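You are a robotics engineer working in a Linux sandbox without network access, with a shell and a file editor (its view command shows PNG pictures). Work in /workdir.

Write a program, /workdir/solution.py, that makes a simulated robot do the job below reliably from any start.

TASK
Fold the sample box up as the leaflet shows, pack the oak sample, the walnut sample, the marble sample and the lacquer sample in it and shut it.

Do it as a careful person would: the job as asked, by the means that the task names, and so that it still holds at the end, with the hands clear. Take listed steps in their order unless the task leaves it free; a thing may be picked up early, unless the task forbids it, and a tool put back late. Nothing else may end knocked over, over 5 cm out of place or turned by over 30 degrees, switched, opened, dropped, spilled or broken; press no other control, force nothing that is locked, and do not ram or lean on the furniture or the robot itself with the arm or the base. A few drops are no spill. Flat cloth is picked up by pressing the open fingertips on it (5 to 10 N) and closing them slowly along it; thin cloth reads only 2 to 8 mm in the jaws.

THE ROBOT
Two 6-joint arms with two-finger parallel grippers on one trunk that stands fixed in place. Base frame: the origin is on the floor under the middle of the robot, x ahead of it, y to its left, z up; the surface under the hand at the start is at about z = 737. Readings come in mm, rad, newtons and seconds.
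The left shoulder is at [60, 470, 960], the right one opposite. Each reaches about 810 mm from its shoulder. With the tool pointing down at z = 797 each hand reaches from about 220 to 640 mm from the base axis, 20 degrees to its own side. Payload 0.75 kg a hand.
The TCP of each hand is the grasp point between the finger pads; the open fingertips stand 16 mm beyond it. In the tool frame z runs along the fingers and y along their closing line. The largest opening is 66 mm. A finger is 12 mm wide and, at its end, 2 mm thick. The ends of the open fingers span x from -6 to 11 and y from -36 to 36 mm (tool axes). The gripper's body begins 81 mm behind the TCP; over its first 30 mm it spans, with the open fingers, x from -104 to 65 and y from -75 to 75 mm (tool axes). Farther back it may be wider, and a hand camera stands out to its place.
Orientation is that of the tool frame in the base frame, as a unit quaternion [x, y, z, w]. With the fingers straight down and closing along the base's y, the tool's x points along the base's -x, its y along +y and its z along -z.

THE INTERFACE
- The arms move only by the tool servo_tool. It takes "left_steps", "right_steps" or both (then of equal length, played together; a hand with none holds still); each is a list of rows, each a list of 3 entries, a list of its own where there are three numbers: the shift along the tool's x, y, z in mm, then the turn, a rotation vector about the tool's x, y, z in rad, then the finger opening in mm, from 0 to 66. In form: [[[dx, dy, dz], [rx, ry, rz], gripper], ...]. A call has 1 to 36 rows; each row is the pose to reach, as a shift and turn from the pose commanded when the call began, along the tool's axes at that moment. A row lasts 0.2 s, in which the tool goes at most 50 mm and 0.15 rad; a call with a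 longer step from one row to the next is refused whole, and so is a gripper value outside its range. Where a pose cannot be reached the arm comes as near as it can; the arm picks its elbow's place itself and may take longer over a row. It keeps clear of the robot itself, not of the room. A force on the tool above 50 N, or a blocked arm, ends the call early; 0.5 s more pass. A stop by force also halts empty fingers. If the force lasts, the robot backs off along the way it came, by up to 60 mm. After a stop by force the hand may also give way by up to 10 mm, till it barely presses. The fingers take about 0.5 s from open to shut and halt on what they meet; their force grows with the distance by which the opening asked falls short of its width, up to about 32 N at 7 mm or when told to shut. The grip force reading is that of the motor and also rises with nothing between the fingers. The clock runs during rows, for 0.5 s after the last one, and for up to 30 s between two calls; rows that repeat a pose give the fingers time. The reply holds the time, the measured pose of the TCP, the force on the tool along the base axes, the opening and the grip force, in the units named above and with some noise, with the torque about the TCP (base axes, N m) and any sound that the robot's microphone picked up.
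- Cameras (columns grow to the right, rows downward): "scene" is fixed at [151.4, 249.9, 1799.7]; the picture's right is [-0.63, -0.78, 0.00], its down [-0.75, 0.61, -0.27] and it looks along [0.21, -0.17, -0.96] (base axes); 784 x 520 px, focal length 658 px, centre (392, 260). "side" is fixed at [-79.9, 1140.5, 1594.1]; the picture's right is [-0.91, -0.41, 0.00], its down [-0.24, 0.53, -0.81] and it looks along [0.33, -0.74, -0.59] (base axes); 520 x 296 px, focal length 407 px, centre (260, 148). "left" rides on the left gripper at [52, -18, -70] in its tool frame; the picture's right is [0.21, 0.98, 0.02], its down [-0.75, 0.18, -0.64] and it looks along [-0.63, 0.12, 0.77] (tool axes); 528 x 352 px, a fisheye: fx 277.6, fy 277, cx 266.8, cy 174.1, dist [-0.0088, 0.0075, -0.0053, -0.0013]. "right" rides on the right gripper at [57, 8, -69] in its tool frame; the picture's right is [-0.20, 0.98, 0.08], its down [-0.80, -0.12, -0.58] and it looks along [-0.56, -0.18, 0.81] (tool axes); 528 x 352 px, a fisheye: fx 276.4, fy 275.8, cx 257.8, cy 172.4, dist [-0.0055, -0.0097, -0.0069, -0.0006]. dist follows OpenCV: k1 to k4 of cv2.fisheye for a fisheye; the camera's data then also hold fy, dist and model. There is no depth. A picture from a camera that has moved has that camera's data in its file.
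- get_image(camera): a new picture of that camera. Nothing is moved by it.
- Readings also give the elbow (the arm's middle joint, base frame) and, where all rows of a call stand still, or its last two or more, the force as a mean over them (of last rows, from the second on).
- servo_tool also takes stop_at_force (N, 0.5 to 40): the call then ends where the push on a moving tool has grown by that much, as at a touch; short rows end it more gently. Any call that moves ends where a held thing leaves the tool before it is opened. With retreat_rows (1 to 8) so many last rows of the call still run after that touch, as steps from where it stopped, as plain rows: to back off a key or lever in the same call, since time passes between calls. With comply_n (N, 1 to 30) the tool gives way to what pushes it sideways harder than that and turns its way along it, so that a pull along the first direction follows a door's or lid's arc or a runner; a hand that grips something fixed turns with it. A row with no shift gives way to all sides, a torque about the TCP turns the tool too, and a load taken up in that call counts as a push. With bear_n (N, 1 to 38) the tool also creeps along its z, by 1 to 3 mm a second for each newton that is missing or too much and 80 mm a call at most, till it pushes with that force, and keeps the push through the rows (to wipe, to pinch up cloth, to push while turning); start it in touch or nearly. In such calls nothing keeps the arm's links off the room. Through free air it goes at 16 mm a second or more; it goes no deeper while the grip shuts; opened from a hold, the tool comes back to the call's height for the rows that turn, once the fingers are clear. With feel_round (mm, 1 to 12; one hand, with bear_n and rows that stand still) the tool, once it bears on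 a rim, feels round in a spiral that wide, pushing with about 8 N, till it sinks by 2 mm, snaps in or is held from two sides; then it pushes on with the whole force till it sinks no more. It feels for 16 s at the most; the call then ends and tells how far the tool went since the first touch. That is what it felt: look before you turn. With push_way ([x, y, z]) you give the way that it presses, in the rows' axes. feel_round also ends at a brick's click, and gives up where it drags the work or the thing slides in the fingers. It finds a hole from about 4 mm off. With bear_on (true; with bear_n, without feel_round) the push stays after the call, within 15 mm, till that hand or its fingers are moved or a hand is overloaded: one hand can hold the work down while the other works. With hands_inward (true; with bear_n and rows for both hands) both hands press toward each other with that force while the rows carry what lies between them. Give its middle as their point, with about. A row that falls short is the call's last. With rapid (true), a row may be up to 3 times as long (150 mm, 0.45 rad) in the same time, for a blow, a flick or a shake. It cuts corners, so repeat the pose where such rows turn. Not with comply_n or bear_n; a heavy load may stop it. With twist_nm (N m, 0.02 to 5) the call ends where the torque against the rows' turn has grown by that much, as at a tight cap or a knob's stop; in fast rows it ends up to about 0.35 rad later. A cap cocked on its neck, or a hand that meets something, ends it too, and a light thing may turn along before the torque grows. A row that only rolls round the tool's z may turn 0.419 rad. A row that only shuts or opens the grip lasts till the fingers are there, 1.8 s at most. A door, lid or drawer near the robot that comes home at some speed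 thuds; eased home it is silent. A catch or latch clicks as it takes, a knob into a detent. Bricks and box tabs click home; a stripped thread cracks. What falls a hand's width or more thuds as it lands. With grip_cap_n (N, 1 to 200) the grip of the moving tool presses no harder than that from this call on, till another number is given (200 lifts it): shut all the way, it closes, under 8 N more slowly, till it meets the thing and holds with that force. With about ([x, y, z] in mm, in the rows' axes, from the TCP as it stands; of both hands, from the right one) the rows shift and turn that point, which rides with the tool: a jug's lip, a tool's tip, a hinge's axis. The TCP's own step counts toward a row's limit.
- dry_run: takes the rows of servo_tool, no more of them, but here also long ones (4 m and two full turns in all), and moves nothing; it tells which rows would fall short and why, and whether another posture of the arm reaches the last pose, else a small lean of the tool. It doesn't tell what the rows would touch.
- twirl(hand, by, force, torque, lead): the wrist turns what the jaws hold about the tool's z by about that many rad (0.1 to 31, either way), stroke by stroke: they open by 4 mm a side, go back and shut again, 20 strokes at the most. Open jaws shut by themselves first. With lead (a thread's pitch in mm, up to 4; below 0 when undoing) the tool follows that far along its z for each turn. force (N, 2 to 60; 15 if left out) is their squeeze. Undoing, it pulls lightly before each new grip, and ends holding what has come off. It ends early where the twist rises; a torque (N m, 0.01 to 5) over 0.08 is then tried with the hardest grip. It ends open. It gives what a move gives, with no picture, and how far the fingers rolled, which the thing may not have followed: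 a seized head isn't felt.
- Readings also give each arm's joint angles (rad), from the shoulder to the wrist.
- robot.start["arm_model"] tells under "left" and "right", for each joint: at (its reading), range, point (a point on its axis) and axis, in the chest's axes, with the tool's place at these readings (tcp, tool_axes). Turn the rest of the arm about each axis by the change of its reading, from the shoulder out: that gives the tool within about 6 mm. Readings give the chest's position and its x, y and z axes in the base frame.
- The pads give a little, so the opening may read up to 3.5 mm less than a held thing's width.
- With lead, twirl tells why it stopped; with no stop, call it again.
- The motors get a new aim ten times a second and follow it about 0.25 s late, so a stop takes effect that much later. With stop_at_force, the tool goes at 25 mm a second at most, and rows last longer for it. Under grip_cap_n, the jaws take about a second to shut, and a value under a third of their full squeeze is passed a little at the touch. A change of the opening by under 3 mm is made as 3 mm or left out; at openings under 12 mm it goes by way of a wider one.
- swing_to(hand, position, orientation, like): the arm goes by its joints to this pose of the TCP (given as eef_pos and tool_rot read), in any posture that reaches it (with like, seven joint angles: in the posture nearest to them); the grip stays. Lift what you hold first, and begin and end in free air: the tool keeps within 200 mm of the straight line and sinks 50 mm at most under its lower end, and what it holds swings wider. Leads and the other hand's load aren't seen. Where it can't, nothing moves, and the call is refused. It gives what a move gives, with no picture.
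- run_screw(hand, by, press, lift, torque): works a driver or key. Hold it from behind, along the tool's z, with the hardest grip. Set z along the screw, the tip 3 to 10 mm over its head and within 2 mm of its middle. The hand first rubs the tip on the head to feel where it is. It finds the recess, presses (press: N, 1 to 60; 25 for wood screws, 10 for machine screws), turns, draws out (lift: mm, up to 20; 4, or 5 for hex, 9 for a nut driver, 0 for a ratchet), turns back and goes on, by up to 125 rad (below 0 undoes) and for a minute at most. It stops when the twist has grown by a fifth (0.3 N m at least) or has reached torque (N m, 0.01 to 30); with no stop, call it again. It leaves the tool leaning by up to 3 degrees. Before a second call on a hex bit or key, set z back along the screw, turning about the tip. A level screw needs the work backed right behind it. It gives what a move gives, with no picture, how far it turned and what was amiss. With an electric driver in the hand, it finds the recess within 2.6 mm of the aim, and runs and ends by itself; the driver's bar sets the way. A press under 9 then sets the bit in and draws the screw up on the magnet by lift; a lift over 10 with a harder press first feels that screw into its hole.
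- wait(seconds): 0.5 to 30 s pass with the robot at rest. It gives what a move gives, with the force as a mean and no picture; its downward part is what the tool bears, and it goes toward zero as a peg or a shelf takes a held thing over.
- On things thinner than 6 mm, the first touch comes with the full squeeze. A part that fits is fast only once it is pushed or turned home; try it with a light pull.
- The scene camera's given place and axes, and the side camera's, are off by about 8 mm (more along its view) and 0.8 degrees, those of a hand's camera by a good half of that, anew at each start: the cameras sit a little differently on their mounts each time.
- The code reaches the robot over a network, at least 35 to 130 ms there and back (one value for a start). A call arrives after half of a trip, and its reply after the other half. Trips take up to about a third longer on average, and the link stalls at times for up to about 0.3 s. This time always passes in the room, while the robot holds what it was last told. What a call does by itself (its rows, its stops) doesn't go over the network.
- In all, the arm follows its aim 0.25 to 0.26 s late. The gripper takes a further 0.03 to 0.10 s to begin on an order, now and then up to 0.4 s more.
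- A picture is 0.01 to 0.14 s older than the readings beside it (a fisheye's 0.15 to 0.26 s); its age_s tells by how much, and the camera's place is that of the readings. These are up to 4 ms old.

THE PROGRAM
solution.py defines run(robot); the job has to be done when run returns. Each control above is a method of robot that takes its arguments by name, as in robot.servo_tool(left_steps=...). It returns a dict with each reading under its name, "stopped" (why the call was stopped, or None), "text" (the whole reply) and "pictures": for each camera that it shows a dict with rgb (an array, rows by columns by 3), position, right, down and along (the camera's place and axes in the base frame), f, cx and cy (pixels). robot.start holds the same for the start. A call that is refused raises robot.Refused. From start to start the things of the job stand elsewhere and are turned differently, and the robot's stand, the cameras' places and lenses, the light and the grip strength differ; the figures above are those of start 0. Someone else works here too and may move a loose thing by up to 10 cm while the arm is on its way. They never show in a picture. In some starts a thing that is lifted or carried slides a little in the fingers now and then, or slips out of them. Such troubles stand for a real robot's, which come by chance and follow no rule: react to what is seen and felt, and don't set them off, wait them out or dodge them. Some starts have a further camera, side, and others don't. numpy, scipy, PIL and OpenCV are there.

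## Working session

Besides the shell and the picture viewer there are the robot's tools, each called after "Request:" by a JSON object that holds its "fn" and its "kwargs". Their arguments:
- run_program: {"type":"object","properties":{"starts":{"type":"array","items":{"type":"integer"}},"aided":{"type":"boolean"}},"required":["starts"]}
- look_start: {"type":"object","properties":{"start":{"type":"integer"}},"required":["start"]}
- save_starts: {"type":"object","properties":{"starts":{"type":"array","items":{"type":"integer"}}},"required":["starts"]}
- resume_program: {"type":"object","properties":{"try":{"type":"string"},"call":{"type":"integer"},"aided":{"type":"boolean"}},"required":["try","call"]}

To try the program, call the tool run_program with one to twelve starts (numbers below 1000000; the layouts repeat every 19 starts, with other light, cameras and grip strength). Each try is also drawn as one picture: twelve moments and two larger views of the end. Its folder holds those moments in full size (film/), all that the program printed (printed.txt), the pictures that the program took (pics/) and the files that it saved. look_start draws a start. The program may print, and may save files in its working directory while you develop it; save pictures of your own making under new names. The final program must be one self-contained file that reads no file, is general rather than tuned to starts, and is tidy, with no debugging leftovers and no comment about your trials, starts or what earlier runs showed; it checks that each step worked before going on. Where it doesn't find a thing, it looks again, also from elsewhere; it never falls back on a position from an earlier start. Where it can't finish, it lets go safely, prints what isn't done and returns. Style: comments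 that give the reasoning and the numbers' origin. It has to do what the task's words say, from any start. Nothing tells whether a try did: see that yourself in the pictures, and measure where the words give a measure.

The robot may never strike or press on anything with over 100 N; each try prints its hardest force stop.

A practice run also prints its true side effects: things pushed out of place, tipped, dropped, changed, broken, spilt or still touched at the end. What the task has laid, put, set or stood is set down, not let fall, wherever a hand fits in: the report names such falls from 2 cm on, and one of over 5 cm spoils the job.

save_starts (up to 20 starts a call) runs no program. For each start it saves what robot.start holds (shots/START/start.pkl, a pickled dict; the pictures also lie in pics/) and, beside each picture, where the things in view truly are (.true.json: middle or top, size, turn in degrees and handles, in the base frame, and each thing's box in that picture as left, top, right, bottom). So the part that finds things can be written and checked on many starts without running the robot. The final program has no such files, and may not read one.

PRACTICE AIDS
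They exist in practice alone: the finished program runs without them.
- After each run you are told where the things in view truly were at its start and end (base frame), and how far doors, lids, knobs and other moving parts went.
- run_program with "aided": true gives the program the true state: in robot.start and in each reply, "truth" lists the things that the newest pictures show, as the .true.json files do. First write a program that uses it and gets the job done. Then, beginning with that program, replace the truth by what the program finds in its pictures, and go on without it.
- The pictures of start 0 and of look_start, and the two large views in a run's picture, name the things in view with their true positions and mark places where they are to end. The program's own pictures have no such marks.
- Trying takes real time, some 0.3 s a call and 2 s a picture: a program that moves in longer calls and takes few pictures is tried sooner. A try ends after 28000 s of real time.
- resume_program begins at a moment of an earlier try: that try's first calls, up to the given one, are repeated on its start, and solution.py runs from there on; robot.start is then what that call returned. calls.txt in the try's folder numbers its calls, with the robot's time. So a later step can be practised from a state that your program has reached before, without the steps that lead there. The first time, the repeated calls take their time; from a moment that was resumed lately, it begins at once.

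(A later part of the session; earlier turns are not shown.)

```bash
cd /workdir && cat src/c_table.py src/z_dev.py dev/mk.py dev/f1.py dev/load.py tmp/t2.py tmp/t3.py
```

```text
# ---------------------------------------------------------------- table and samples

def merged(views, grid, heights):
    """Map of 1 where things lie at all of the heights, -1 for bare table, 0 for unseen."""
    total = weights = 1e-9
    for view in views:
        places = [view.project(grid.at_height(z)) for z in heights]
        seen = np.all([sample_at(view.hidden, uv, 1) == 0 for uv in places], axis=0)
        # A near camera shows more detail.
        weight = seen * (view.focal[0] / norm(grid.at_height(heights[0]) - view.p)) ** 4
        total = total + weight * np.min([sample_at(view.thing, uv) for uv in places], axis=0)
        weights = weights + weight
    return np.float32(total / weights * (weights > 1e-6))


def largest_part(mask):
    labels, count = ndimage.label(mask)
    return labels == 1 + np.argmax(np.bincount(labels.ravel(), minlength=2)[1:]) if count else mask


class Table:
    """Where the table's top is, and what stands on it besides the blank and the samples."""

    def __init__(self, views, blank):
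        grid = WORK_AREA
        self.z = blank.place[2]
        things = merged(views, grid, [self.z])
        covered = ndimage.binary_dilation(filled(grid.uv(blank.rim()[0]), grid.shape))
        bare = ndimage.binary_opening(things < -0.3, iterations=2)
        bare &= largest_part(bare | ndimage.binary_dilation(covered, iterations=2))
        self.bare = grid.at_height(self.z)[bare][None, ::7]
        top = np.zeros(grid.shape, np.uint8)
        cv2.fillConvexPoly(top, cv2.convexHull(np.argwhere(bare)[:, ::-1].astype(np.int32)), 1)
        # Distance from the table's edge, negative beyond it.
        self.inside = grid.cell * (ndimage.distance_transform_edt(top)
                                   - ndimage.distance_transform_edt(1 - top))
        # Whatever is wider than two samples is the leaflet's stand.
        stand = ndimage.binary_closing(things > 0.3, iterations=1) & (top > 0) & ~covered
        stand &= ndimage.binary_dilation(ndimage.binary_erosion(stand, iterations=10),
                                         np.ones((3, 3)), iterations=14)
        stand[-1, -1] = True  # so that distances exist even without a stand
        self.from_stand = grid.cell * ndimage.distance_transform_edt(~stand)
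        # It rises by 265 mm over 193 mm, away from the blank.
        back = grid.cell * ndimage.distance_transform_edt(~covered)
        heights = np.minimum(1.4 * (back - back[stand].min()), 265)
        self.obstacles = vec(*[(*grid.xy[i, j], self.z + z, 12)
                               for i, j in np.argwhere(stand) if i % 4 == j % 4 == 0 and back[i, j] < 300
                               for z in np.arange(heights[i, j] - 12, -13, -60)]).reshape(-1, 4)

    @staticmethod
    def read(distances, points):
        cells = np.round(WORK_AREA.uv(points)[..., ::-1]).astype(int)
        cells = np.clip(cells, 0, np.subtract(WORK_AREA.shape, 1))
        return distances[cells[..., 0], cells[..., 1]]


# `yaw` is the bearing of a sample's short sides, along which the jaws close on it.
Sample = namedtuple("Sample", "p yaw colour score")
SAMPLE_SIZE = vec(47, 60, 18)


def spot_samples(views, table, blank, grid):
    """Blocks of a sample's size on the bare table, the best matches first."""
    things = merged(views, grid, [table.z + 2, table.z + SAMPLE_SIZE[2] - 2])
    elsewhere = ((table.read(table.inside, grid.xy) < -8) | (table.read(table.from_stand, grid.xy) == 0)
                 | (filled(grid.uv(blank.rim()[0]), grid.shape) > 0))
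    things[elsewhere] = -0.2
    offsets = Grid((-48, -48), (49, 49), grid.cell).xy
    yaws, scores = range(0, 180, 5), []
    for yaw in yaws:
        outside = (abs(offsets @ rot_z(yaw)[:2, :2]) - SAMPLE_SIZE[:2] / 2).max(axis=2)
        # Soft edges, as the samples' sizes vary by some percent.
        block, ring = np.interp(outside, [-4, 0], [1, 0]), np.interp(outside, [0, 4, 7, 9], [0, 1, 1, 0])
        scores.append(cv2.filter2D(things, -1, 0.6 * block / block.sum() - 0.4 * ring / ring.sum()))
    scores, found = np.array(scores), []
    while scores.max() > 0.6:
        turn, i, j = np.unravel_index(scores.argmax(), scores.shape)
        middle = vec(*grid.xy[i, j], table.z)
        top = middle + Grid((-16, -22), (17, 23), 4).at_height(SAMPLE_SIZE[2]) @ rot_z(yaws[turn]).T
        colours = np.vstack([view.seen_at(view.colour, top) for view in views])
        found.append(Sample(middle, yaws[turn], np.median(colours, axis=0), scores.max()))
        scores[:, norm(grid.xy - middle[:2]) < 44] = 0
    return found
import pickle, time
class Dev:
    n=0; truth={}; f=None; t=0
    def log(s,*a):
        if s.f is None: s.f=open('log.txt','w')
        with np.printoptions(precision=1,suppress=True,linewidth=250): print(f'#{s.n}',*a,file=s.f,flush=True)
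    def reply(s,control,r):
        s.n+=1; s.t=r.get('t',s.t); s.take(r)
        for l in r['text'].split('\n'):
            if l and not l.startswith(('t:','left_','right_','chest','left joints','right joints','taken')): s.log('!!',control,l[:160])
    def take(s,r):
        s.truth=dict(s.truth,**{t['name'].replace('sample box ','').replace('lid ',''):t for t in r.get('truth',[])})
    def save(s,name,obj): pickle.dump(obj,open(name+'.pkl','wb'))
DEV=Dev()
"""mk.py [final] [extra.py] : build solution.py from src/*.py"""
import sys,glob,re
final='final' in sys.argv
src=''.join(open(f).read() for f in sorted(glob.glob('/workdir/src/[a-y]_*.py')))
if final: src=''.join(l for l in src.splitlines(True) if not l.rstrip().endswith('# DEV'))
else:
    src+=open('/workdir/src/z_dev.py').read()
    for a in sys.argv[1:]: src+='\n'+(open(a).read() if a.endswith('.py') else a)+'\n'
open('/workdir/solution.py','w').write(src); compile(src,'solution.py','exec'); print(len(src.splitlines()),'lines')
def view_pose(arm, target, distance, roll, slant):
    toward = bearing(arm.shoulder - target)
    sight = tipped(toward, slant)
    R = sight @ hand_axes(toward - 90 + roll) @ rot_y(20)
    return Pose(target + sight[:, 2] * distance - R @ vec(52, 0, -84), R, OPEN)
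def run(robot):
    rig=Rig(robot); DEV.take(robot.start); t0=time.time()
    V=[View(p,rig,getattr(rig,k,None)) for k,p in robot.start['pictures'].items()]
    V=[v for v in V if v.learn_table(WORK_AREA.at_height(737)) is not None]
    b=Blank([0,0,737],0); search_blank(V,b); rec=[robot.start]
    for arm in rig.arms: rig.pin_command(arm)
    none=np.zeros((0,4))
    def home(arm):
        p=Pose(vec(290,330*arm.side,960),hand_axes(90),OPEN); rig.travel(arm,p,arm.posture(p),none)
    home(rig.right)
    for arm in rig.arms:
        for y,d,roll in((250,330,0),(70,380,-80),(-100,330,-130),(-280,380,0),(-100,300,80),(70,280,130)):
            tg=b.to_base([0,y,0])
            W=rig.ways(arm,lambda s,r:[view_pose(arm,tg,d+s*1.5,roll*r,s)],itertools.product((0,12,24,36,48),(1,.7,.4)),lambda s,r:s*.3+(1-r)*20)
            if not W: DEV.log('skip',y); continue
            w=rig.best(W,'look'); rig.travel(arm,w.poses[0],w.q,none); DEV.log(arm.pose.p-arm.goal.p,arm.goal.p,arm.q)
            rec.append(rig.call('get_image',camera=arm.name))
        home(arm)
    rec.append(rig.call('get_image',camera='scene'))
    DEV.save('rec',(rec,DEV.truth)); DEV.log(time.time()-t0,DEV.t)
import glob,json,pickle,sys,time
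for _f in sorted(glob.glob('/workdir/src/*.py')): exec(compile(open(_f).read(),_f,'exec'))
from PIL import Image
np.set_printoptions(precision=2,suppress=True,linewidth=220)
DEV.f=sys.stdout
class Fake:
    Refused=KeyError
    def __init__(s,n):
        s.start=pickle.load(open(f'/workdir/shots/{n}/start.pkl','rb')); s.T={}
        for f in glob.glob(f'/workdir/shots/{n}/pics/*.true.json'):
            for t in json.load(open(f))['things']: s.T[t['name']]=t
def sheet(ims,cols,out='/workdir/tmp/s.png'):
    ims=list(ims); ims+=[ims[0]*0]*(-len(ims)%cols)
    Image.fromarray(np.vstack([np.hstack(ims[i:i+cols]) for i in range(0,len(ims),cols)])).save(out)
def replay(d):
    rec,T=pickle.load(open(d+'/rec.pkl','rb'))
    class R: start=rec[0]
    rig=Rig(R); V0=[View(p,rig,getattr(rig,k,None)) for k,p in rec[0]['pictures'].items()]; M={v.arm.name:v.on_tool for v in V0 if v.arm}; V=[]
    def home(a): a.reading=a.posture(Pose(vec(290,330*a.side,960),hand_axes(90),66))
    for r in rec[1:]:
        (k,p),=r['pictures'].items(); [home(a) for a in rig.arms]; a=getattr(rig,k,None)
        if a:
            Rt=from_rotvec(to_rotvec(vec(p['right'],p['down'],p['along']).T))@M[k][1].T; a.reading=a.posture(Pose(p['position']-Rt@M[k][0],Rt,66))
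        V.append(View(p,rig,a))
    for v in V0: v.learn_colours(WORK_AREA.at_height(737))
    b=Blank([0,0,737],0); search_blank(V0,b)
    for v in V0+V: v.learn_colours(WORK_AREA.at_height(737),b.to_base(np.mgrid[-80:80:10,-170:300:10,3:4].T[0]))
    return rig,V0,V,T,b
def overlay(v,b,e=None):
    im=v.rgb.copy(); im[v.hidden>0]=im[v.hidden>0]//2+[60,0,0]
    for u in v.project(b.rim()[0]): cv2.circle(im,tuple(np.round(np.clip(u,-999,999)).astype(int).tolist()),0,(255,0,255),-1)
    for u in (e or find_edges(v,b,4)).uv: cv2.circle(im,tuple(np.round(u).astype(int).tolist()),1,(0,255,0),-1)
    return im
exec(open('/workdir/dev/load.py').read())
res={}
for d in sorted(glob.glob('runs/051*')):
    rig,V0,V,T,b=replay(d); t0=time.time()
    S=[(v,b) for v in V0+V if v.arm]
    m,n,sd=calibrate(rig,S,(40,30,20,10,5,3,3)); t=T['sample box']
    print(d,b.place-[*t['centre'][:2],t['foot_top_z'][0]],round(b.yaw-t['yaw'],1),m,n,round(np.median(abs(DEV.fit['miss'])),2),sd[30:],round(time.time()-t0,1))
    for a in rig.arms: print('  ',a.offset*1000,a.shift,a.mount*[1,1,1,1e3,1e3,1e3])
    k=0; P,N,_=b.rim(); o=[]
    for (v,_),e in zip(S,DEV.fit['found']):
        r=DEV.fit['miss'][k:k+len(e.index)]; k+=len(e.index); sc=((v.project(P+N)-v.project(P))[e.index]*e.normal).sum(1); o.append(np.median(r) if len(r) else 0)
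        for i,x,s in zip(e.index,r,sc):
            if abs(x)<2 and s>.5: res.setdefault((list(PANELS)[RIM_OWNER[i]].replace('left ','').replace('right ',''),tuple(np.round([abs(RIM_NORMAL[i,0]),RIM_NORMAL[i,1]],2).tolist())),[]).append((abs(RIM[i,0]),RIM[i,1],-x/s))
    print(np.array(o))
for k,v in sorted(res.items()):
    v=np.array(v); t=v[:,:2]@[-k[1][1],k[1][0]]; c=np.polyfit(t,v[:,2],1) if np.ptp(t)>3 else [0,v[:,2].mean()]
    print(k,len(v),v[t.argmin(),:2],v[t.argmax(),:2],np.polyval(c,[t.min(),t.max()]))
exec(open('/workdir/dev/load.py').read())
out=[]; keep={}
for d in sorted(glob.glob('runs/051*')):
    rig,V0,V,T,b=replay(d); t0=time.time()
    S=[(v,b) for v in V0+V if v.arm]
    m,n,sd=calibrate(rig,S,(40,30,20,10,5,3,3))
    print(d,place_fixed_camera(V[-1],b))
    for v in V: v.develop()
    tb=Table(V,b); t1=time.time()
    F=spot_samples(V,tb,b,Grid((150,-540),(780,700),3)); print(len(tb.obstacles),round(t1-t0,1),round(time.time()-t1,1))
    for f in F:
        k=min([k for k in T if k.endswith(' sample')],key=lambda k:norm(f.p[:2]-T[k]['centre'][:2])); print('  ',k,f.p[:2]-T[k]['centre'][:2],wrap(2*(f.yaw-T[k]['yaw']))/2,f.colour,round(f.score,2),T[k]['size'])
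    im=np.dstack([(tb.inside>0)*200,(tb.from_stand==0)*255,filled(WORK_AREA.uv(b.rim()[0]),WORK_AREA.shape)*255]).astype(np.uint8); out.append(im[::-1,::-1]); keep[int(d.split('start')[1])%19]=(tb,b,F)
sheet(out,3); pickle.dump(keep,open('tmp/tables.pkl','wb'))
```

```bash
cd /workdir && cat dev/plan.py
```

```text
import itertools
def grip_R(az,lean=0,tilt=0,flip=1):
    "az: bearing of the working finger from the tool axis; tilt>0 leans the hand away from that finger; lean about the closing line"
    return Rz(az)@Ry(-tilt)@Rx(-lean)@frame([0,0,-1],[flip,0,0])
def finger(b,p,az,lean=0,tilt=0,flip=1,w=66,g=None,which=1):
    "waypoint that puts the lowest corner of the working (which=1) or other (-1) fingertip at p"
    R=grip_R(az,lean,tilt,flip)
    return b.W(p,R,w if g is None else g,np.array([-6*np.sign(np.round(R[2,0],2)),which*flip*w/2,0]))
def balls(a,q,w):
    el,wr,R,_=a.chain(q)
    S=[(0,s*(w/2+y),h,r) for s in(1,-1) for y,h,r in((2,5,6),(5,20,12),(10,45,19),(12,75,26))]
    S+=[(0,y,107,27) for y in(-54,-20,20,54)]+[(0,0,145,40),(0,0,185,40),(0,0,216,40),(58,0,97,25),(-55,0,135,33),(-80,0,135,33)]
    S=np.array(S,float); P=wr+np.c_[S[:,:2],L3+16-S[:,2]]@R.T
    return np.r_[P,wr+np.outer(np.linspace(.17,1,6),el-wr)]+a.shift,np.r_[S[:,3],[40]*6]
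def sweep(b,h,wps):
    "joint margin score (mm-like), balls along the path"
    a=b.A[h]; q=a.qd; m=99; B=[]
    for i,(p,R,g) in enumerate(wps):
        if i==0:
            q=a.ik(p,R,np.array([.8,.8,1,0,.3,0]))
            if abs(q[3])>1.9: q=a.ik(p,R,q*[1,1,1,0,-1,1]-np.sign(q[5])*np.array([0,0,0,0,0,np.pi]))
            q0=q
        q1=a.ik(p,R,q); jump=abs(q1-q)[3]; q=q1
        if np.linalg.norm(a.fk(q)[0]-p)>.5: return -99,None,q0
        m=min(m,200*(min((q-RNG[:,0]).min(),(RNG[:,1]-q).min())-.05),200*(abs(q[4])-.15),40*(1.2-jump))
        P,r=balls(a,q,g); B.append((P,r))
        m=min(m,(np.hypot(np.maximum(P[:,0]-192,0),np.maximum(abs(P[:,2]-803)-30,0))-r).min()+10)
    return m,(np.concatenate([x[0] for x in B]),np.concatenate([x[1] for x in B])),q0
def gap(A,B):
    return (np.linalg.norm(A[0][:,None]-B[0][None],axis=2)-A[1][:,None]-B[1][None]).min()
def best(b,h,make,options,other=None,cap=25,cost=lambda *o:0):
    out=[]
    for o in options:
        m,B,q=sweep(b,h,make(*o))
        if B is not None and other is not None and m>-20: m=min(m,gap(B,other))
        out.append((min(m,cap)-cost(*o)-0.5*abs(q-b.A[h].qd)[3:].sum(),m,o,q))
    sc,m,o,q=max(out,key=lambda x:x[0]); b.log('plan',h,o,'margin',round(m,1),q)
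    return o,q
def now(b,h): a=b.A[h]; return balls(a,a.q,a.width)
OTHER=dict(left='right',right='left')
def within(a,p,R):
    "p, drawn toward the shoulder if the wrist would be out of reach"
    w=p-R[:,2]*L3-a.sh; r=np.hypot(*w[:2]); top=np.sqrt(592**2-w[2]**2)-max(w[2],0)*.2
    return p-np.r_[w[:2],0]*max(0,1-top/r)
def travel(b,h,wp,q,z=110,fix=0):
    "up, across by the joints, down"
    a=b.A[h]; zt=b.Bp[2]+z
    up=lambda p,R:within(a,np.array([p[0],p[1],max(p[2],zt)]),R)
    if not a.sync and hasattr(b.r,'Refused'): b.go(**{h:[(up(*a.goal),None)]}); b.resync(h)
    qa=a.ik(up(*a.goal),a.goal[1],a.qd); qb=a.ik(up(*wp[:2]),wp[1],q); n=int(abs(qb-qa).max()/.1)+1
    mid=[]
    for i in range(1,n+1):
        p,R=a.fk(qa+(qb-qa)*i/n); mid.append((up(p,R),R,wp[2]))
    b.go(**{h:[(up(*a.goal),None)]+mid+[wp]},astep=.13,step=30,fix=fix)
def hold(b,h,p,az=0,F=14,leans=(0,15,25,35,42,-15,-25,-35,-42),want=0,w=66,flips=(1,-1)):
    a=b.A[h]
    mk=lambda lean,flip,z=2:[finger(b,[p[0],p[1],z],az,lean,0,flip,w,which=0)]
    o,q=best(b,h,mk,list(itertools.product(leans,flips)),now(b,OTHER[h]),cost=lambda l,f:abs(l-want)*.3)
    travel(b,h,mk(*o,10)[0],q,fix=1)
    a.force=np.array([0,0,-F]); b.go(**{h:mk(*o)},free=False); b.state('hold',h)
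def release(b,h,z=30):
    a=b.A[h]; a.force=np.zeros(3); b.go(**{h:[(a.goal[0]+[0,0,z],None)]},free=False,step=10)
def lift(b,h,c,az,L,leans=(0,),T=42,d=8):
    a=b.A[h]; u=Rz(az)[:,0]; v=Rz(az)[:,1]; c=np.array([c[0],c[1],0.]); b.setbox()
    def mk(lean,flip): return [finger(b,c-u*14+[0,0,3],az,lean,t,flip,w,which=-1) for t,w in((0,66),(-3,66),(0,50),(15,50),(28,50),(T,50))]
    o,q=best(b,h,mk,list(itertools.product(leans,(1,-1))),now(b,OTHER[h]),cost=lambda l,f:abs(l)*.2)
    P=lambda r,z,t,w,g=None,k=-1:finger(b,c+u*r+[0,0,z],az,o[0],t,o[1],w,g,k)
    go=lambda *w,**k:b.go(**{h:list(w)},**k)
    off=lambda k=-1:np.array([0,k*o[1]*a.width/2,0]); st=lambda t,k=-1:b.state(t,h,off(k))
    w0=min(66,L+d+7)
    travel(b,h,P(-d,8,-2.9,w0),q)
    for k in range(3):
        b.setbox(); go(P(-d,8,-2.9,w0),fix=2)
        a.force=np.array([0,0,-16]); go(P(-d,2,-2.9,w0),free=False,hold=1)
        go(P(-d,2,-2.9,L+d,0),free=False,hold=6,grip_cap_n=10); st(f'shut d{d:.0f}'); w=a.width
        go(*[P(-d,2,t,w-t/8,0) for t in (10,20,28,T)],free=False,astep=.1); b.wait(6); st('tilt'); w=a.width
        a.force=np.zeros(3); r=(b.tip(h,off())-c)@u
        go(P(r,4,T,w,66),P(r-3,8,T-12,66,66),P(r-5,8,10,66,66),free=False,hold=1); st('open')
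        if w>L-12: break
    b.setbox(); go(P(-8,40,10,66))
def arc(b,h,c,az,L,over,along=(0,),rest=19,Fend=6,pause=0):
    a=b.A[h]; u=Rz(az)[:,0]; v=Rz(az)[:,1]; c=np.array([c[0],c[1],0.]); b.setbox()
    go=lambda *w,**k:b.go(**{h:list(w)},**k)
    E=lambda t,R,n=1.5:(R*cs(t)[0]+n*cs(t)[1],1.5+R*cs(t)[1]-n*cs(t)[0])
    c0=11; ts=[t for t in(92,100,115,130,140,150) if t<over]+[over]
    path=[(L+4,6,-8)]+[(E(t,L)[0]-2.5-c0*.14,E(t,L)[1]-c0,-8) for t in(19,35,50,65,80)]+[E(t,L-c0)+(0,) for t in ts]
    mk=lambda s,lean,flip:[finger(b,c+u*r+v*s+[0,0,z],az,lean,t,flip,60) for r,z,t in path]
    o,q=best(b,h,mk,list(itertools.product(along,(0,10,20,30,-10,-20,-30),(1,-1))),now(b,OTHER[h]),cost=lambda s,l,f:abs(l)*.1+along.index(s))
    st=lambda t:b.state(t,h,np.array([0,o[2]*30,0]))
    w=mk(*o); travel(b,h,w[0],q,fix=2,z=70); st('ready')
    a.force=b.BR@(-2*u); go(*w[1:6],free=False,step=5); st('80')
    for x,t in zip(w[6:],ts):
        F=np.interp(t,[130,150,160],[5,Fend*.7,Fend]); a.force=b.BR@(-F*cs(t)[1]*u*.8+[0,0,F*cs(t)[0]]); go(x,free=False,step=5); st(f'to {t}')
    b.wait(15)
    a.force=np.zeros(3)
    go(*w[-2:5:-1],(w[6][0]+b.BR@(u*18)+[0,0,2],None),(w[6][0]+b.BR@(u*18)+[0,0,30],None),step=8,free=False); st('back')
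def post_R(ldir,lean,roll): return Rz(ldir)@Ry(lean)@Rz(-ldir)@Rz(roll)@DOWN
def ear(b,h,sx,sy,sig,over=155,r=35):
    a=b.A[h]; b.setbox(); S=Ry(sx*(90-sig)); H=np.array([91.5*sx,83*sy,1.5])
    d=b.BR.T@(a.sh-b.Bp)-H; home=np.degrees(np.arctan2(d[1],d[0]))
    def P(phi,z,o,n=11):
        co,si=cs(phi); R=post_R(*o)
        return b.W(H+S@[sx*(-r*si+n*co),sy*(r*co+n*si),z],R,0,np.array([0,0,-14]))
    mk=lambda *o:[P(p,46,o) for p in(-60,-15,30,70,110,over)]
    o,q=best(b,h,mk,list(itertools.product((home,90*np.sign(home)),(0,10,20,30),(0,45,90,-45,-90))),now(b,OTHER[h]),cost=lambda d,l,r:l*.3)
    travel(b,h,P(-70,46,o),q,z=90,fix=1)
    b.go(**{h:[P(p,46,o) for p in np.linspace(-50,over,13)]},free=False,step=7); b.state('ear',h)
    b.go(**{h:[P(p,46,o) for p in(130,100,70,50)]+[P(50,85,o)]},step=12); b.state('free',h)
def strip(f,t,s,n=1.5):
    "point s along the inner wall, n off it, for front wall angle f and top angle t: (outward, up)"
    e=lambda a:np.array(cs(a)); return np.array([0,1.5])+48.1*e(f)+6.9*e(f+np.interp(t,[0,28,108,180],[0,14,95,90]))+s*e(f+t)+n*e(f+t-90)
def front_up(b,h):
    a=b.A[h]; b.setbox()
    path=[(107,4)]+[strip(f,t,46.5)-[2+9*.2,9] for f,t in((0,12),(7,20),(15,28),(30,42),(45,50))]+[strip(f,t,36) for f,t in((60,50),(75,45),(85,40),(90,45))]
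    mk=lambda lean,tilt,flip:[finger(b,[0,-86.5-r,z],-90,lean,tilt,flip) for r,z in path]
    o,q=best(b,h,mk,list(itertools.product((0,10,-10),(-12,-20),(1,-1))),now(b,OTHER[h]),cost=lambda l,t,f:abs(l)*.2-t*.1)
    w=mk(*o); travel(b,h,w[0],q,fix=2); off=np.array([0,o[2]*33,0])
    for i in range(1,len(w),3): b.go(**{h:w[i:i+3]},free=False,step=6); b.state('to %.0f,%.0f'%(-86.5-path[i+2][0],path[i+2][1]),h,off)
    b.go(**{h:w[:4:-1]+[finger(b,[0,-160,80],-90,*o),finger(b,[0,-160,115],-90,*o)]},step=12); b.state('back',h,off)
def roll(b,h,tilt=-15):
    a=b.A[h]; b.setbox()
    path=[(75,70,50)]+[tuple(strip(f,t,32,n))+(50,) for f,t,n in((45,20,7),(58,35,7),(72,50,4),(85,70,3),(90,90,1.5))]
    for t in(105,120,135,150,165): r,z=strip(90,t,30); path.append((r,z,(2-r)/cs(tilt)[0]))
    P=lambda r,z,w,o,g=None,t=tilt:finger(b,[0,-86.5-r,z],-90,o[0],t,o[1],w,g,-1)
    mk=lambda *o:[P(*p,o) for p in path]
    o,q=best(b,h,mk,list(itertools.product((0,10,-10),(1,-1))),now(b,OTHER[h]),cost=lambda l,f:abs(l)*.2)
    w=mk(*o); travel(b,h,w[0],q,fix=1,z=125); off=lambda:np.array([0,-o[1]*a.width/2,0])
    for i,(x,p) in enumerate(zip(w[1:],path[1:])):
        if i>=5: x=P(*p,o,None,tilt*(9-i)/5)
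        b.go(**{h:[x]},free=False,step=5,grip_cap_n=200); b.state('to %.0f,%.0f,%.0f'%(-86.5-p[0],p[1],p[2]),h,off())
        if i in(4,6): b.pic('left')
    b.go(**{h:[P(-8.4,22,10,o,0,0)]},free=False,step=5,hold=3); b.state('pinch',h,off())
    b.go(**{h:[P(-8.4,22,10,o,40,0)]},free=False,step=5,hold=3); b.state('open',h,off())
    b.go(**{h:[P(-8.4,90,10,o,40,0)]}); b.state('up',h,off()); b.pic('left')
def front_lift(b,h,tilt=-20):
    a=b.A[h]; b.setbox()
    path=[(108,8),(107,-1),(96,-1)]+[strip(f,t,46.5,0)-[5,1] for f,t in((5,5),(12,15),(20,25),(25,30))]
    mk=lambda lean,flip:[finger(b,[0,-86.5-r,z],-90,lean,tilt,flip,40) for r,z in path]
    o,q=best(b,h,mk,list(itertools.product((0,10,-10),(1,-1))),now(b,OTHER[h]),cost=lambda l,f:abs(l)*.5)
    w=mk(*o); travel(b,h,w[0],q,fix=2); st=lambda t:b.state(t,h,np.array([0,o[1]*20,0]))
    a.force=np.array([0,0,-6.]); b.go(**{h:w[1:2]},free=False); st('down')
    a.force=b.BR@np.array([0,5,-5.]); b.go(**{h:w[2:3]},free=False,step=4); st('edge')
    a.force=b.BR@np.array([0,2,0.]); b.go(**{h:w[3:]},free=False,step=8); st('up')
    a.force=np.zeros(3); b.go(**{h:[finger(b,[0,-200,60],-90,o[0],tilt,o[1],40)]}); st('back')
def drag(b,h,p,d,turn=0,want=0):
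    b.setbox(); hold(b,h,p,F=10,want=want); a=b.A[h]
    b.go(**{h:[(a.goal[0]+np.array(d),Rz(turn)@a.goal[1])]},free=False,step=6); release(b,h,70); b.state('dragged',h); b.setbox()
def pick(b,h,name):
    t=b.T()[name+' sample']; c=b.BR.T@(np.array(t['centre'])-b.Bp); az=t['yaw']-np.degrees(np.arctan2(b.BR[1,0],b.BR[0,0]))
    mk=lambda lean,flip,z=4,g=66:[finger(b,[c[0],c[1],z],az,lean,0,flip,g,which=0)]
    o,q=best(b,h,mk,list(itertools.product((0,15,-15,30,-30),(1,-1))),now(b,OTHER[h]),cost=lambda l,f:abs(l)*.3)
    travel(b,h,mk(*o,26)[0],q,fix=1); b.go(**{h:mk(*o)}); b.go(**{h:mk(*o,4,0)},hold=4,grip_cap_n=200); b.state('picked',h); b.go(**{h:mk(*o,40,0)})
def ear(b,h,sx,sy,sig,over=140,r=35,phi0=0):
    a=b.A[h]; b.setbox(); H=np.array([91.5*sx,83*sy,1.5])
    d=b.BR.T@(a.sh-b.Bp)-H; home=np.degrees(np.arctan2(d[1],d[0]))
    def P(phi,s,o,g=9,ahead=18,z=46):
        co,si=cs(phi); R=Rz(home)@Ry(o[0])@Rz(-home)@Rz(sx*sy*(phi+ahead))@frame([0,0,-1],[o[1],0,0])
        return b.W(H+Ry(sx*(90-s))@[-sx*r*si,sy*r*co,46]+[0,0,z-46],R,g,np.array([0,0,-13]))
    mk=lambda *o:[P(p,sig,o) for p in np.linspace(phi0-18,over,6)]
    o,q=best(b,h,mk,list(itertools.product((0,8,15,22,30),(1,-1))),now(b,OTHER[h]),cost=lambda l,f:l*.7,cap=15)
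    go=lambda *w,**k:b.go(**{h:list(w)},**k)
    travel(b,h,P(phi0,sig,o,36,0),q,z=90,fix=1)
    go(P(phi0,sig,o,9,0),hold=4,grip_cap_n=200); b.state('in',h)
    if phi0<20: go(P(-3,sig-7,o,9,0),P(0,sig-7,o),P(25,sig-7,o),free=False,step=5); b.state('start',h)
    go(*[P(p,sig,o) for p in np.linspace(max(40,phi0),over,7)],free=False,step=7); b.state('ear',h)
    b.wait(12)
    go(*[P(p,sig,o,9,18*(p>90)) for p in(125,110,95,90)],P(90,sig,o,25,0),P(90,sig,o,25,0),P(90,sig,o,25,0,85),step=8); b.state('free',h)
def front_lift(b,h,tilt=-20):
    a=b.A[h]; b.setbox()
    path=[(108,8),(106,-1),(92,0),(92,6)]+[strip(f,t,46.5,0)-[7,1] for f,t in((5,5),(12,15),(20,25),(25,30))]
    mk=lambda lean,flip:[finger(b,[0,-86.5-r,z],-90,lean,tilt,flip,40) for r,z in path]
    o,q=best(b,h,mk,list(itertools.product((0,10,-10),(1,-1))),now(b,OTHER[h]),cost=lambda l,f:abs(l)*.5)
    w=mk(*o); travel(b,h,w[0],q,fix=2); st=lambda t:b.state(t,h,np.array([0,o[1]*a.width/2,0]))
    a.force=np.array([0,0,-6.]); b.go(**{h:w[1:2]},free=False); st('down')
    a.force=b.BR@np.array([0,5,-2.]); b.go(**{h:w[2:3]},free=False,step=4); st('edge')
    a.force=b.BR@np.array([0,4,0.]); b.go(**{h:w[3:5]},free=False,step=4); st('up')
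    a.force=b.BR@np.array([0,2,0.]); b.go(**{h:w[5:]},free=False,step=8); st('up')
    a.force=np.zeros(3); b.go(**{h:[finger(b,[0,-200,60],-90,o[0],tilt,o[1],40)]}); st('back')
def roll(b,h,S=37):
    a=b.A[h]; b.setbox()
    def chord(t):
        r,z=strip(92,t,S)+[1,3]; d=np.array([1.5-r,z-16]); return r,z,np.hypot(*d),-np.degrees(np.arctan2(d[1],d[0]))
    path=[(80,62,62,-36)]+[tuple(strip(f,t,S,n))+(62,-36) for f,t,n in((45,20,3),(58,25,3),(75,30,3),(90,45,3),(92,70,3),(92,95,3))]+[chord(t) for t in(105,120,135,150,165,180)]
    P=lambda r,z,w,t,o,g=None:finger(b,[0,-86.5-r,z],-90,o[0],t,o[1],w,g,-1)
    mk=lambda *o:[P(*p,o) for p in path]
    o,q=best(b,h,mk,list(itertools.product((0,10,-10),(1,-1))),now(b,OTHER[h]),cost=lambda l,f:abs(l)*.6)
    w=mk(*o); travel(b,h,w[0],q,fix=1,z=125); off=lambda:np.array([0,-o[1]*a.width/2,0])
    for i,(x,p) in enumerate(zip(w[1:],path[1:])):
        if i==4: a.force=b.BR@[0,2,-6]
        if i==8: k=OTHER[h]; release(b,k,20); b.go(**{k:[b.W([0,100,75],b.BR.T@b.A[k].goal[1]),b.W([0,200,110],b.BR.T@b.A[k].goal[1])]})
        b.go(**{h:[x]},free=False,step=5,grip_cap_n=200); b.state('to %.0f,%.0f,%.0f,%.0f'%(-86.5-p[0],*p[1:]),h,off())
    b.go(**{h:[P(*p,o,0)]},free=False,step=5,hold=3); b.state('pinch',h,off())
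def rock(b,h):
    a=b.A[h]; b.setbox(); p0,R0=a.p.copy(),a.R.copy(); c=b.Bp+b.BR@[0,-88,49]; a.force=np.array([0,0,-12.])
    for t in(6,12,18,24,12,0):
        S=b.BR@Rx(-t)@b.BR.T; b.go(**{h:[(c+S@(p0-c),S@R0,0)]},free=False,astep=.05,hold=1); b.state(f'rock {t}',h)
    a.force=np.zeros(3); b.go(**{h:[(None,None,40)]},free=False,hold=3); b.state('open',h); release(b,h,70); b.state('free',h)
def press_top(b,h):
    a=b.A[h]; k=OTHER[h]; release(b,h,75); b.setbox()
    mk=lambda x,lean,flip,z=54:[finger(b,[x,-79,z],0,lean,0,flip,14,which=0)]
    o,q=best(b,h,mk,list(itertools.product((50,65,-50,-65),(20,28,35,42),(1,-1))),now(b,k),cost=lambda x,l,f:l*.3+abs(x)*.2)
    travel(b,h,mk(*o,64)[0],q,fix=1,z=85); b.state('above',h)
    b.go(**{k:[(None,None,11)]},free=False,hold=3); b.state('loose',k)
    for F in(8,16,24,32):
        a.force=np.array([0,0,-F]); b.go(**{h:mk(*o)},free=False,hold=2); b.state(f'press{F}',h)
    release(b,h,20); b.A[k].force=np.zeros(3); b.go(**{k:[(None,None,40)]},free=False,hold=3); release(b,k,70); b.state('free',k)
def lidpt(t,s,n,bw=None):
    "point s along the lid and n inside it, at lid angle t"
    e=lambda a:np.array(cs(a)); bw=min(90,.9*t) if bw is None else bw
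    return np.r_[0,np.array([86.5,1.5])+48*e(bw)+s*e(t)+n*e(t+90)]
def hold_top(b,h,F=12):
    a=b.A[h]; b.setbox()
    mk=lambda lean,flip,z=51:[finger(b,[0,-84,z],0,lean,0,flip,66,which=0)]
    o,q=best(b,h,mk,list(itertools.product((-35,-42,-50),(1,-1))),now(b,OTHER[h]),cost=lambda l,f:abs(l+42)*.2)
    travel(b,h,mk(*o,60)[0],q,fix=2); a.force=np.array([0,0,-F]); b.go(**{h:mk(*o)},free=False); b.state('hold',h)
def lid_up(b,h):
    a=b.A[h]; b.setbox(); go=lambda *w,**k:b.go(**{h:list(w)},**k)
    G=lambda t,o,g,up=0:finger(b,lidpt(t,162,12)+[0,0,up],90,o[0],t*.7+2,o[1],g,which=0)
    A=lambda t,o,out=0,up=0:finger(b,lidpt(t,163,-1.5)+[0,out-2,up-16],90,o[0],-10,o[1])
    mk=lambda *o:[G(0,o,30),G(20,o,30),G(40,o,30)]+[A(t,o) for t in(20,40,60,80,100)]
    o,q=best(b,h,mk,list(itertools.product((0,),(1,-1))),now(b,OTHER[h]))
    travel(b,h,G(0,o,30,35),q,fix=1); go(G(0,o,30)); go(G(0,o,0),hold=3,grip_cap_n=200); b.state('grip',h)
    go(*[G(t,o,0) for t in(10,20,30,40)],free=False,step=10); b.state('up',h); b.wait(8)
    go(G(30,o,0),G(24,o,0),free=False,step=10); go(G(24,o,66),hold=3); b.state('open',h)
    go(A(24,o,10,25),A(24,o,10))
    for t in(40,60,80,100): go(A(t-10,o),A(t,o),free=False,step=10); b.state(f'to {t}',h)
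    b.wait(12); go(A(90,o),A(75,o),A(55,o,3),A(55,o,3,60)); b.state('free',h)
def lid_shut(b,h):
    a=b.A[h]; b.setbox(); go=lambda *w,**k:b.go(**{h:list(w)},**k)
    A=lambda t,o,bw=None,n=-1.5:finger(b,lidpt(t,135,n,bw),0,np.interp(t,[40,150],[o[0],o[1]]),0,o[2],66,which=0)
    mk=lambda *o:[A(t,o) for t in range(15,181,15)]
    o,q=best(b,h,mk,list(itertools.product((60,),(30,38,45),(1,-1))),cost=lambda a,b,f:b*.1-a*.1)
    w=A(16,o); travel(b,h,(w[0]+b.BR@[0,50,10],)+w[1:],q,z=230); go(w); b.state("under",h)
    go(*[A(t,o) for t in range(20,151,10)],free=False,step=12); b.state('over',h); b.wait(12)
    go(*[A(t,o) for t in range(140,69,-10)],step=15); b.state('stands',h)
def lid_in(b,h):
    a=b.A[h]; k=OTHER[h]; b.setbox(); go=lambda *w,**k:b.go(**{h:list(w)},**k)
    A=lambda t,o,bw=90,w=52:finger(b,lidpt(t,50,-1.5,bw),-90,o[0],min(50,196-t),o[1],w)
    mk=lambda *o:[A(t,o) for t in range(90,181,15)]
    o,q=best(b,h,mk,list(itertools.product((0,),(1,-1))))
    travel(b,h,A(75,o,40,60),q,z=130); go(A(90,o,54,60),A(110,o,75,60),A(130,o,90,60),A(146,o),free=False,step=8); b.state('146',h)
    release(b,k,6)
    T=lambda y,z=56:finger(b,[0,y,z],0,-25,0,1,66,which=0)
    b.go(**{k:[T(-130)]},fix=2); go(A(158,o),free=False,step=4); b.state('158'); b.pic('scene')
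    for y in(-105,-95,-87): b.go(**{k:[T(y)]},free=False,step=4); b.state(f'tuck {y}')
    for t in(163,168,173): go(A(t,o),free=False,step=4); b.state(f'down {t}')
    a.force=np.array([0,0,-5.]); go(A(173,o),free=False); b.state('push'); b.pic('scene')
def lid_up(b,h):
    a=b.A[h]; b.setbox(); go=lambda *w,**k:b.go(**{h:list(w)},**k)
    def G(t,o,g,up=0): return b.W(lidpt(t,95,25,.8*t)+[87*o[0],0,up],grip_R(0,10-t*.5,0,o[1]),g,np.array([0,0,-10]))
    mk=lambda *o:[G(t,o,30) for t in(0,20,40,60)]
    o,q=best(b,h,mk,list(itertools.product((-1,1),(1,-1))),now(b,OTHER[h]))
    travel(b,h,G(0,o,30,35),q,fix=1); go(G(0,o,30)); go(G(0,o,0),hold=5,grip_cap_n=15); b.state('grip',h)
    go(*[G(t,o,0) for t in(10,20,30)],free=False,step=10); b.state('up',h)
    go(*[G(t,o,0) for t in(40,50,60)],free=False,step=10); b.state('up',h); b.wait(10)
    go(G(50,o,0),G(40,o,0),G(34,o,0),free=False,step=10); go(G(34,o,30),hold=3); go(G(34,o,30,70)); b.state('open',h)
def lid_in(b,h):
    a=b.A[h]; k=OTHER[h]; b.setbox(); go=lambda *w,**k:b.go(**{h:list(w)},**k)
    A=lambda t:finger(b,lidpt(t,135,-1.5,90),0,38,0,-1,66,which=0)
    T=lambda tilt,flip,up=0,back=0:finger(b,np.array([0,-75,52+up])+back*np.array([0,-cs(tilt)[1],cs(tilt)[0]]),90,0,tilt,flip,0,which=0)
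    go(A(140),free=False); release(b,k,6); b.go(**{k:[(b.A[k].goal[0]+b.BR@[0,-80,10],None)]})
    o,q=best(b,k,lambda f:[T(t,f) for t in(58,46,34)],[(1,),(-1,)],now(b,h)); f=o[0]
    travel(b,k,T(58,f,4,70),q,z=80); b.setbox(); b.go(**{k:[T(58,f,5)]},fix=2); b.A[k].force=np.array([0,0,-8.]); b.go(**{k:[T(58,f)]},free=False); b.state('horn')
    go(A(159),free=False,step=5); b.state('159')
    for t in(50,42,34): b.go(**{k:[T(t,f)]},free=False,astep=.05); b.state(f'tilt {t}')
    for t in(164,168,172): go(A(t),free=False,step=4); b.state(f'down {t}')
    a.force=np.array([0,0,-3.]); go(A(172),free=False); b.state('push'); b.pic('scene')
    b.A[k].force=np.zeros(3); b.go(**{k:[T(50,f,2,2),T(58,f,4,50)]},free=False,step=4); b.state('out')
    for F in(3,8): a.force=np.array([0,0,-F]); go(A(181),free=False,step=4,hold=2); b.state(f'press{F}',h)
    b.wait(15); release(b,h,60); b.state('free',h); b.wait(30); b.wait(30); b.state('later',h); b.pic('right','left','scene')
```

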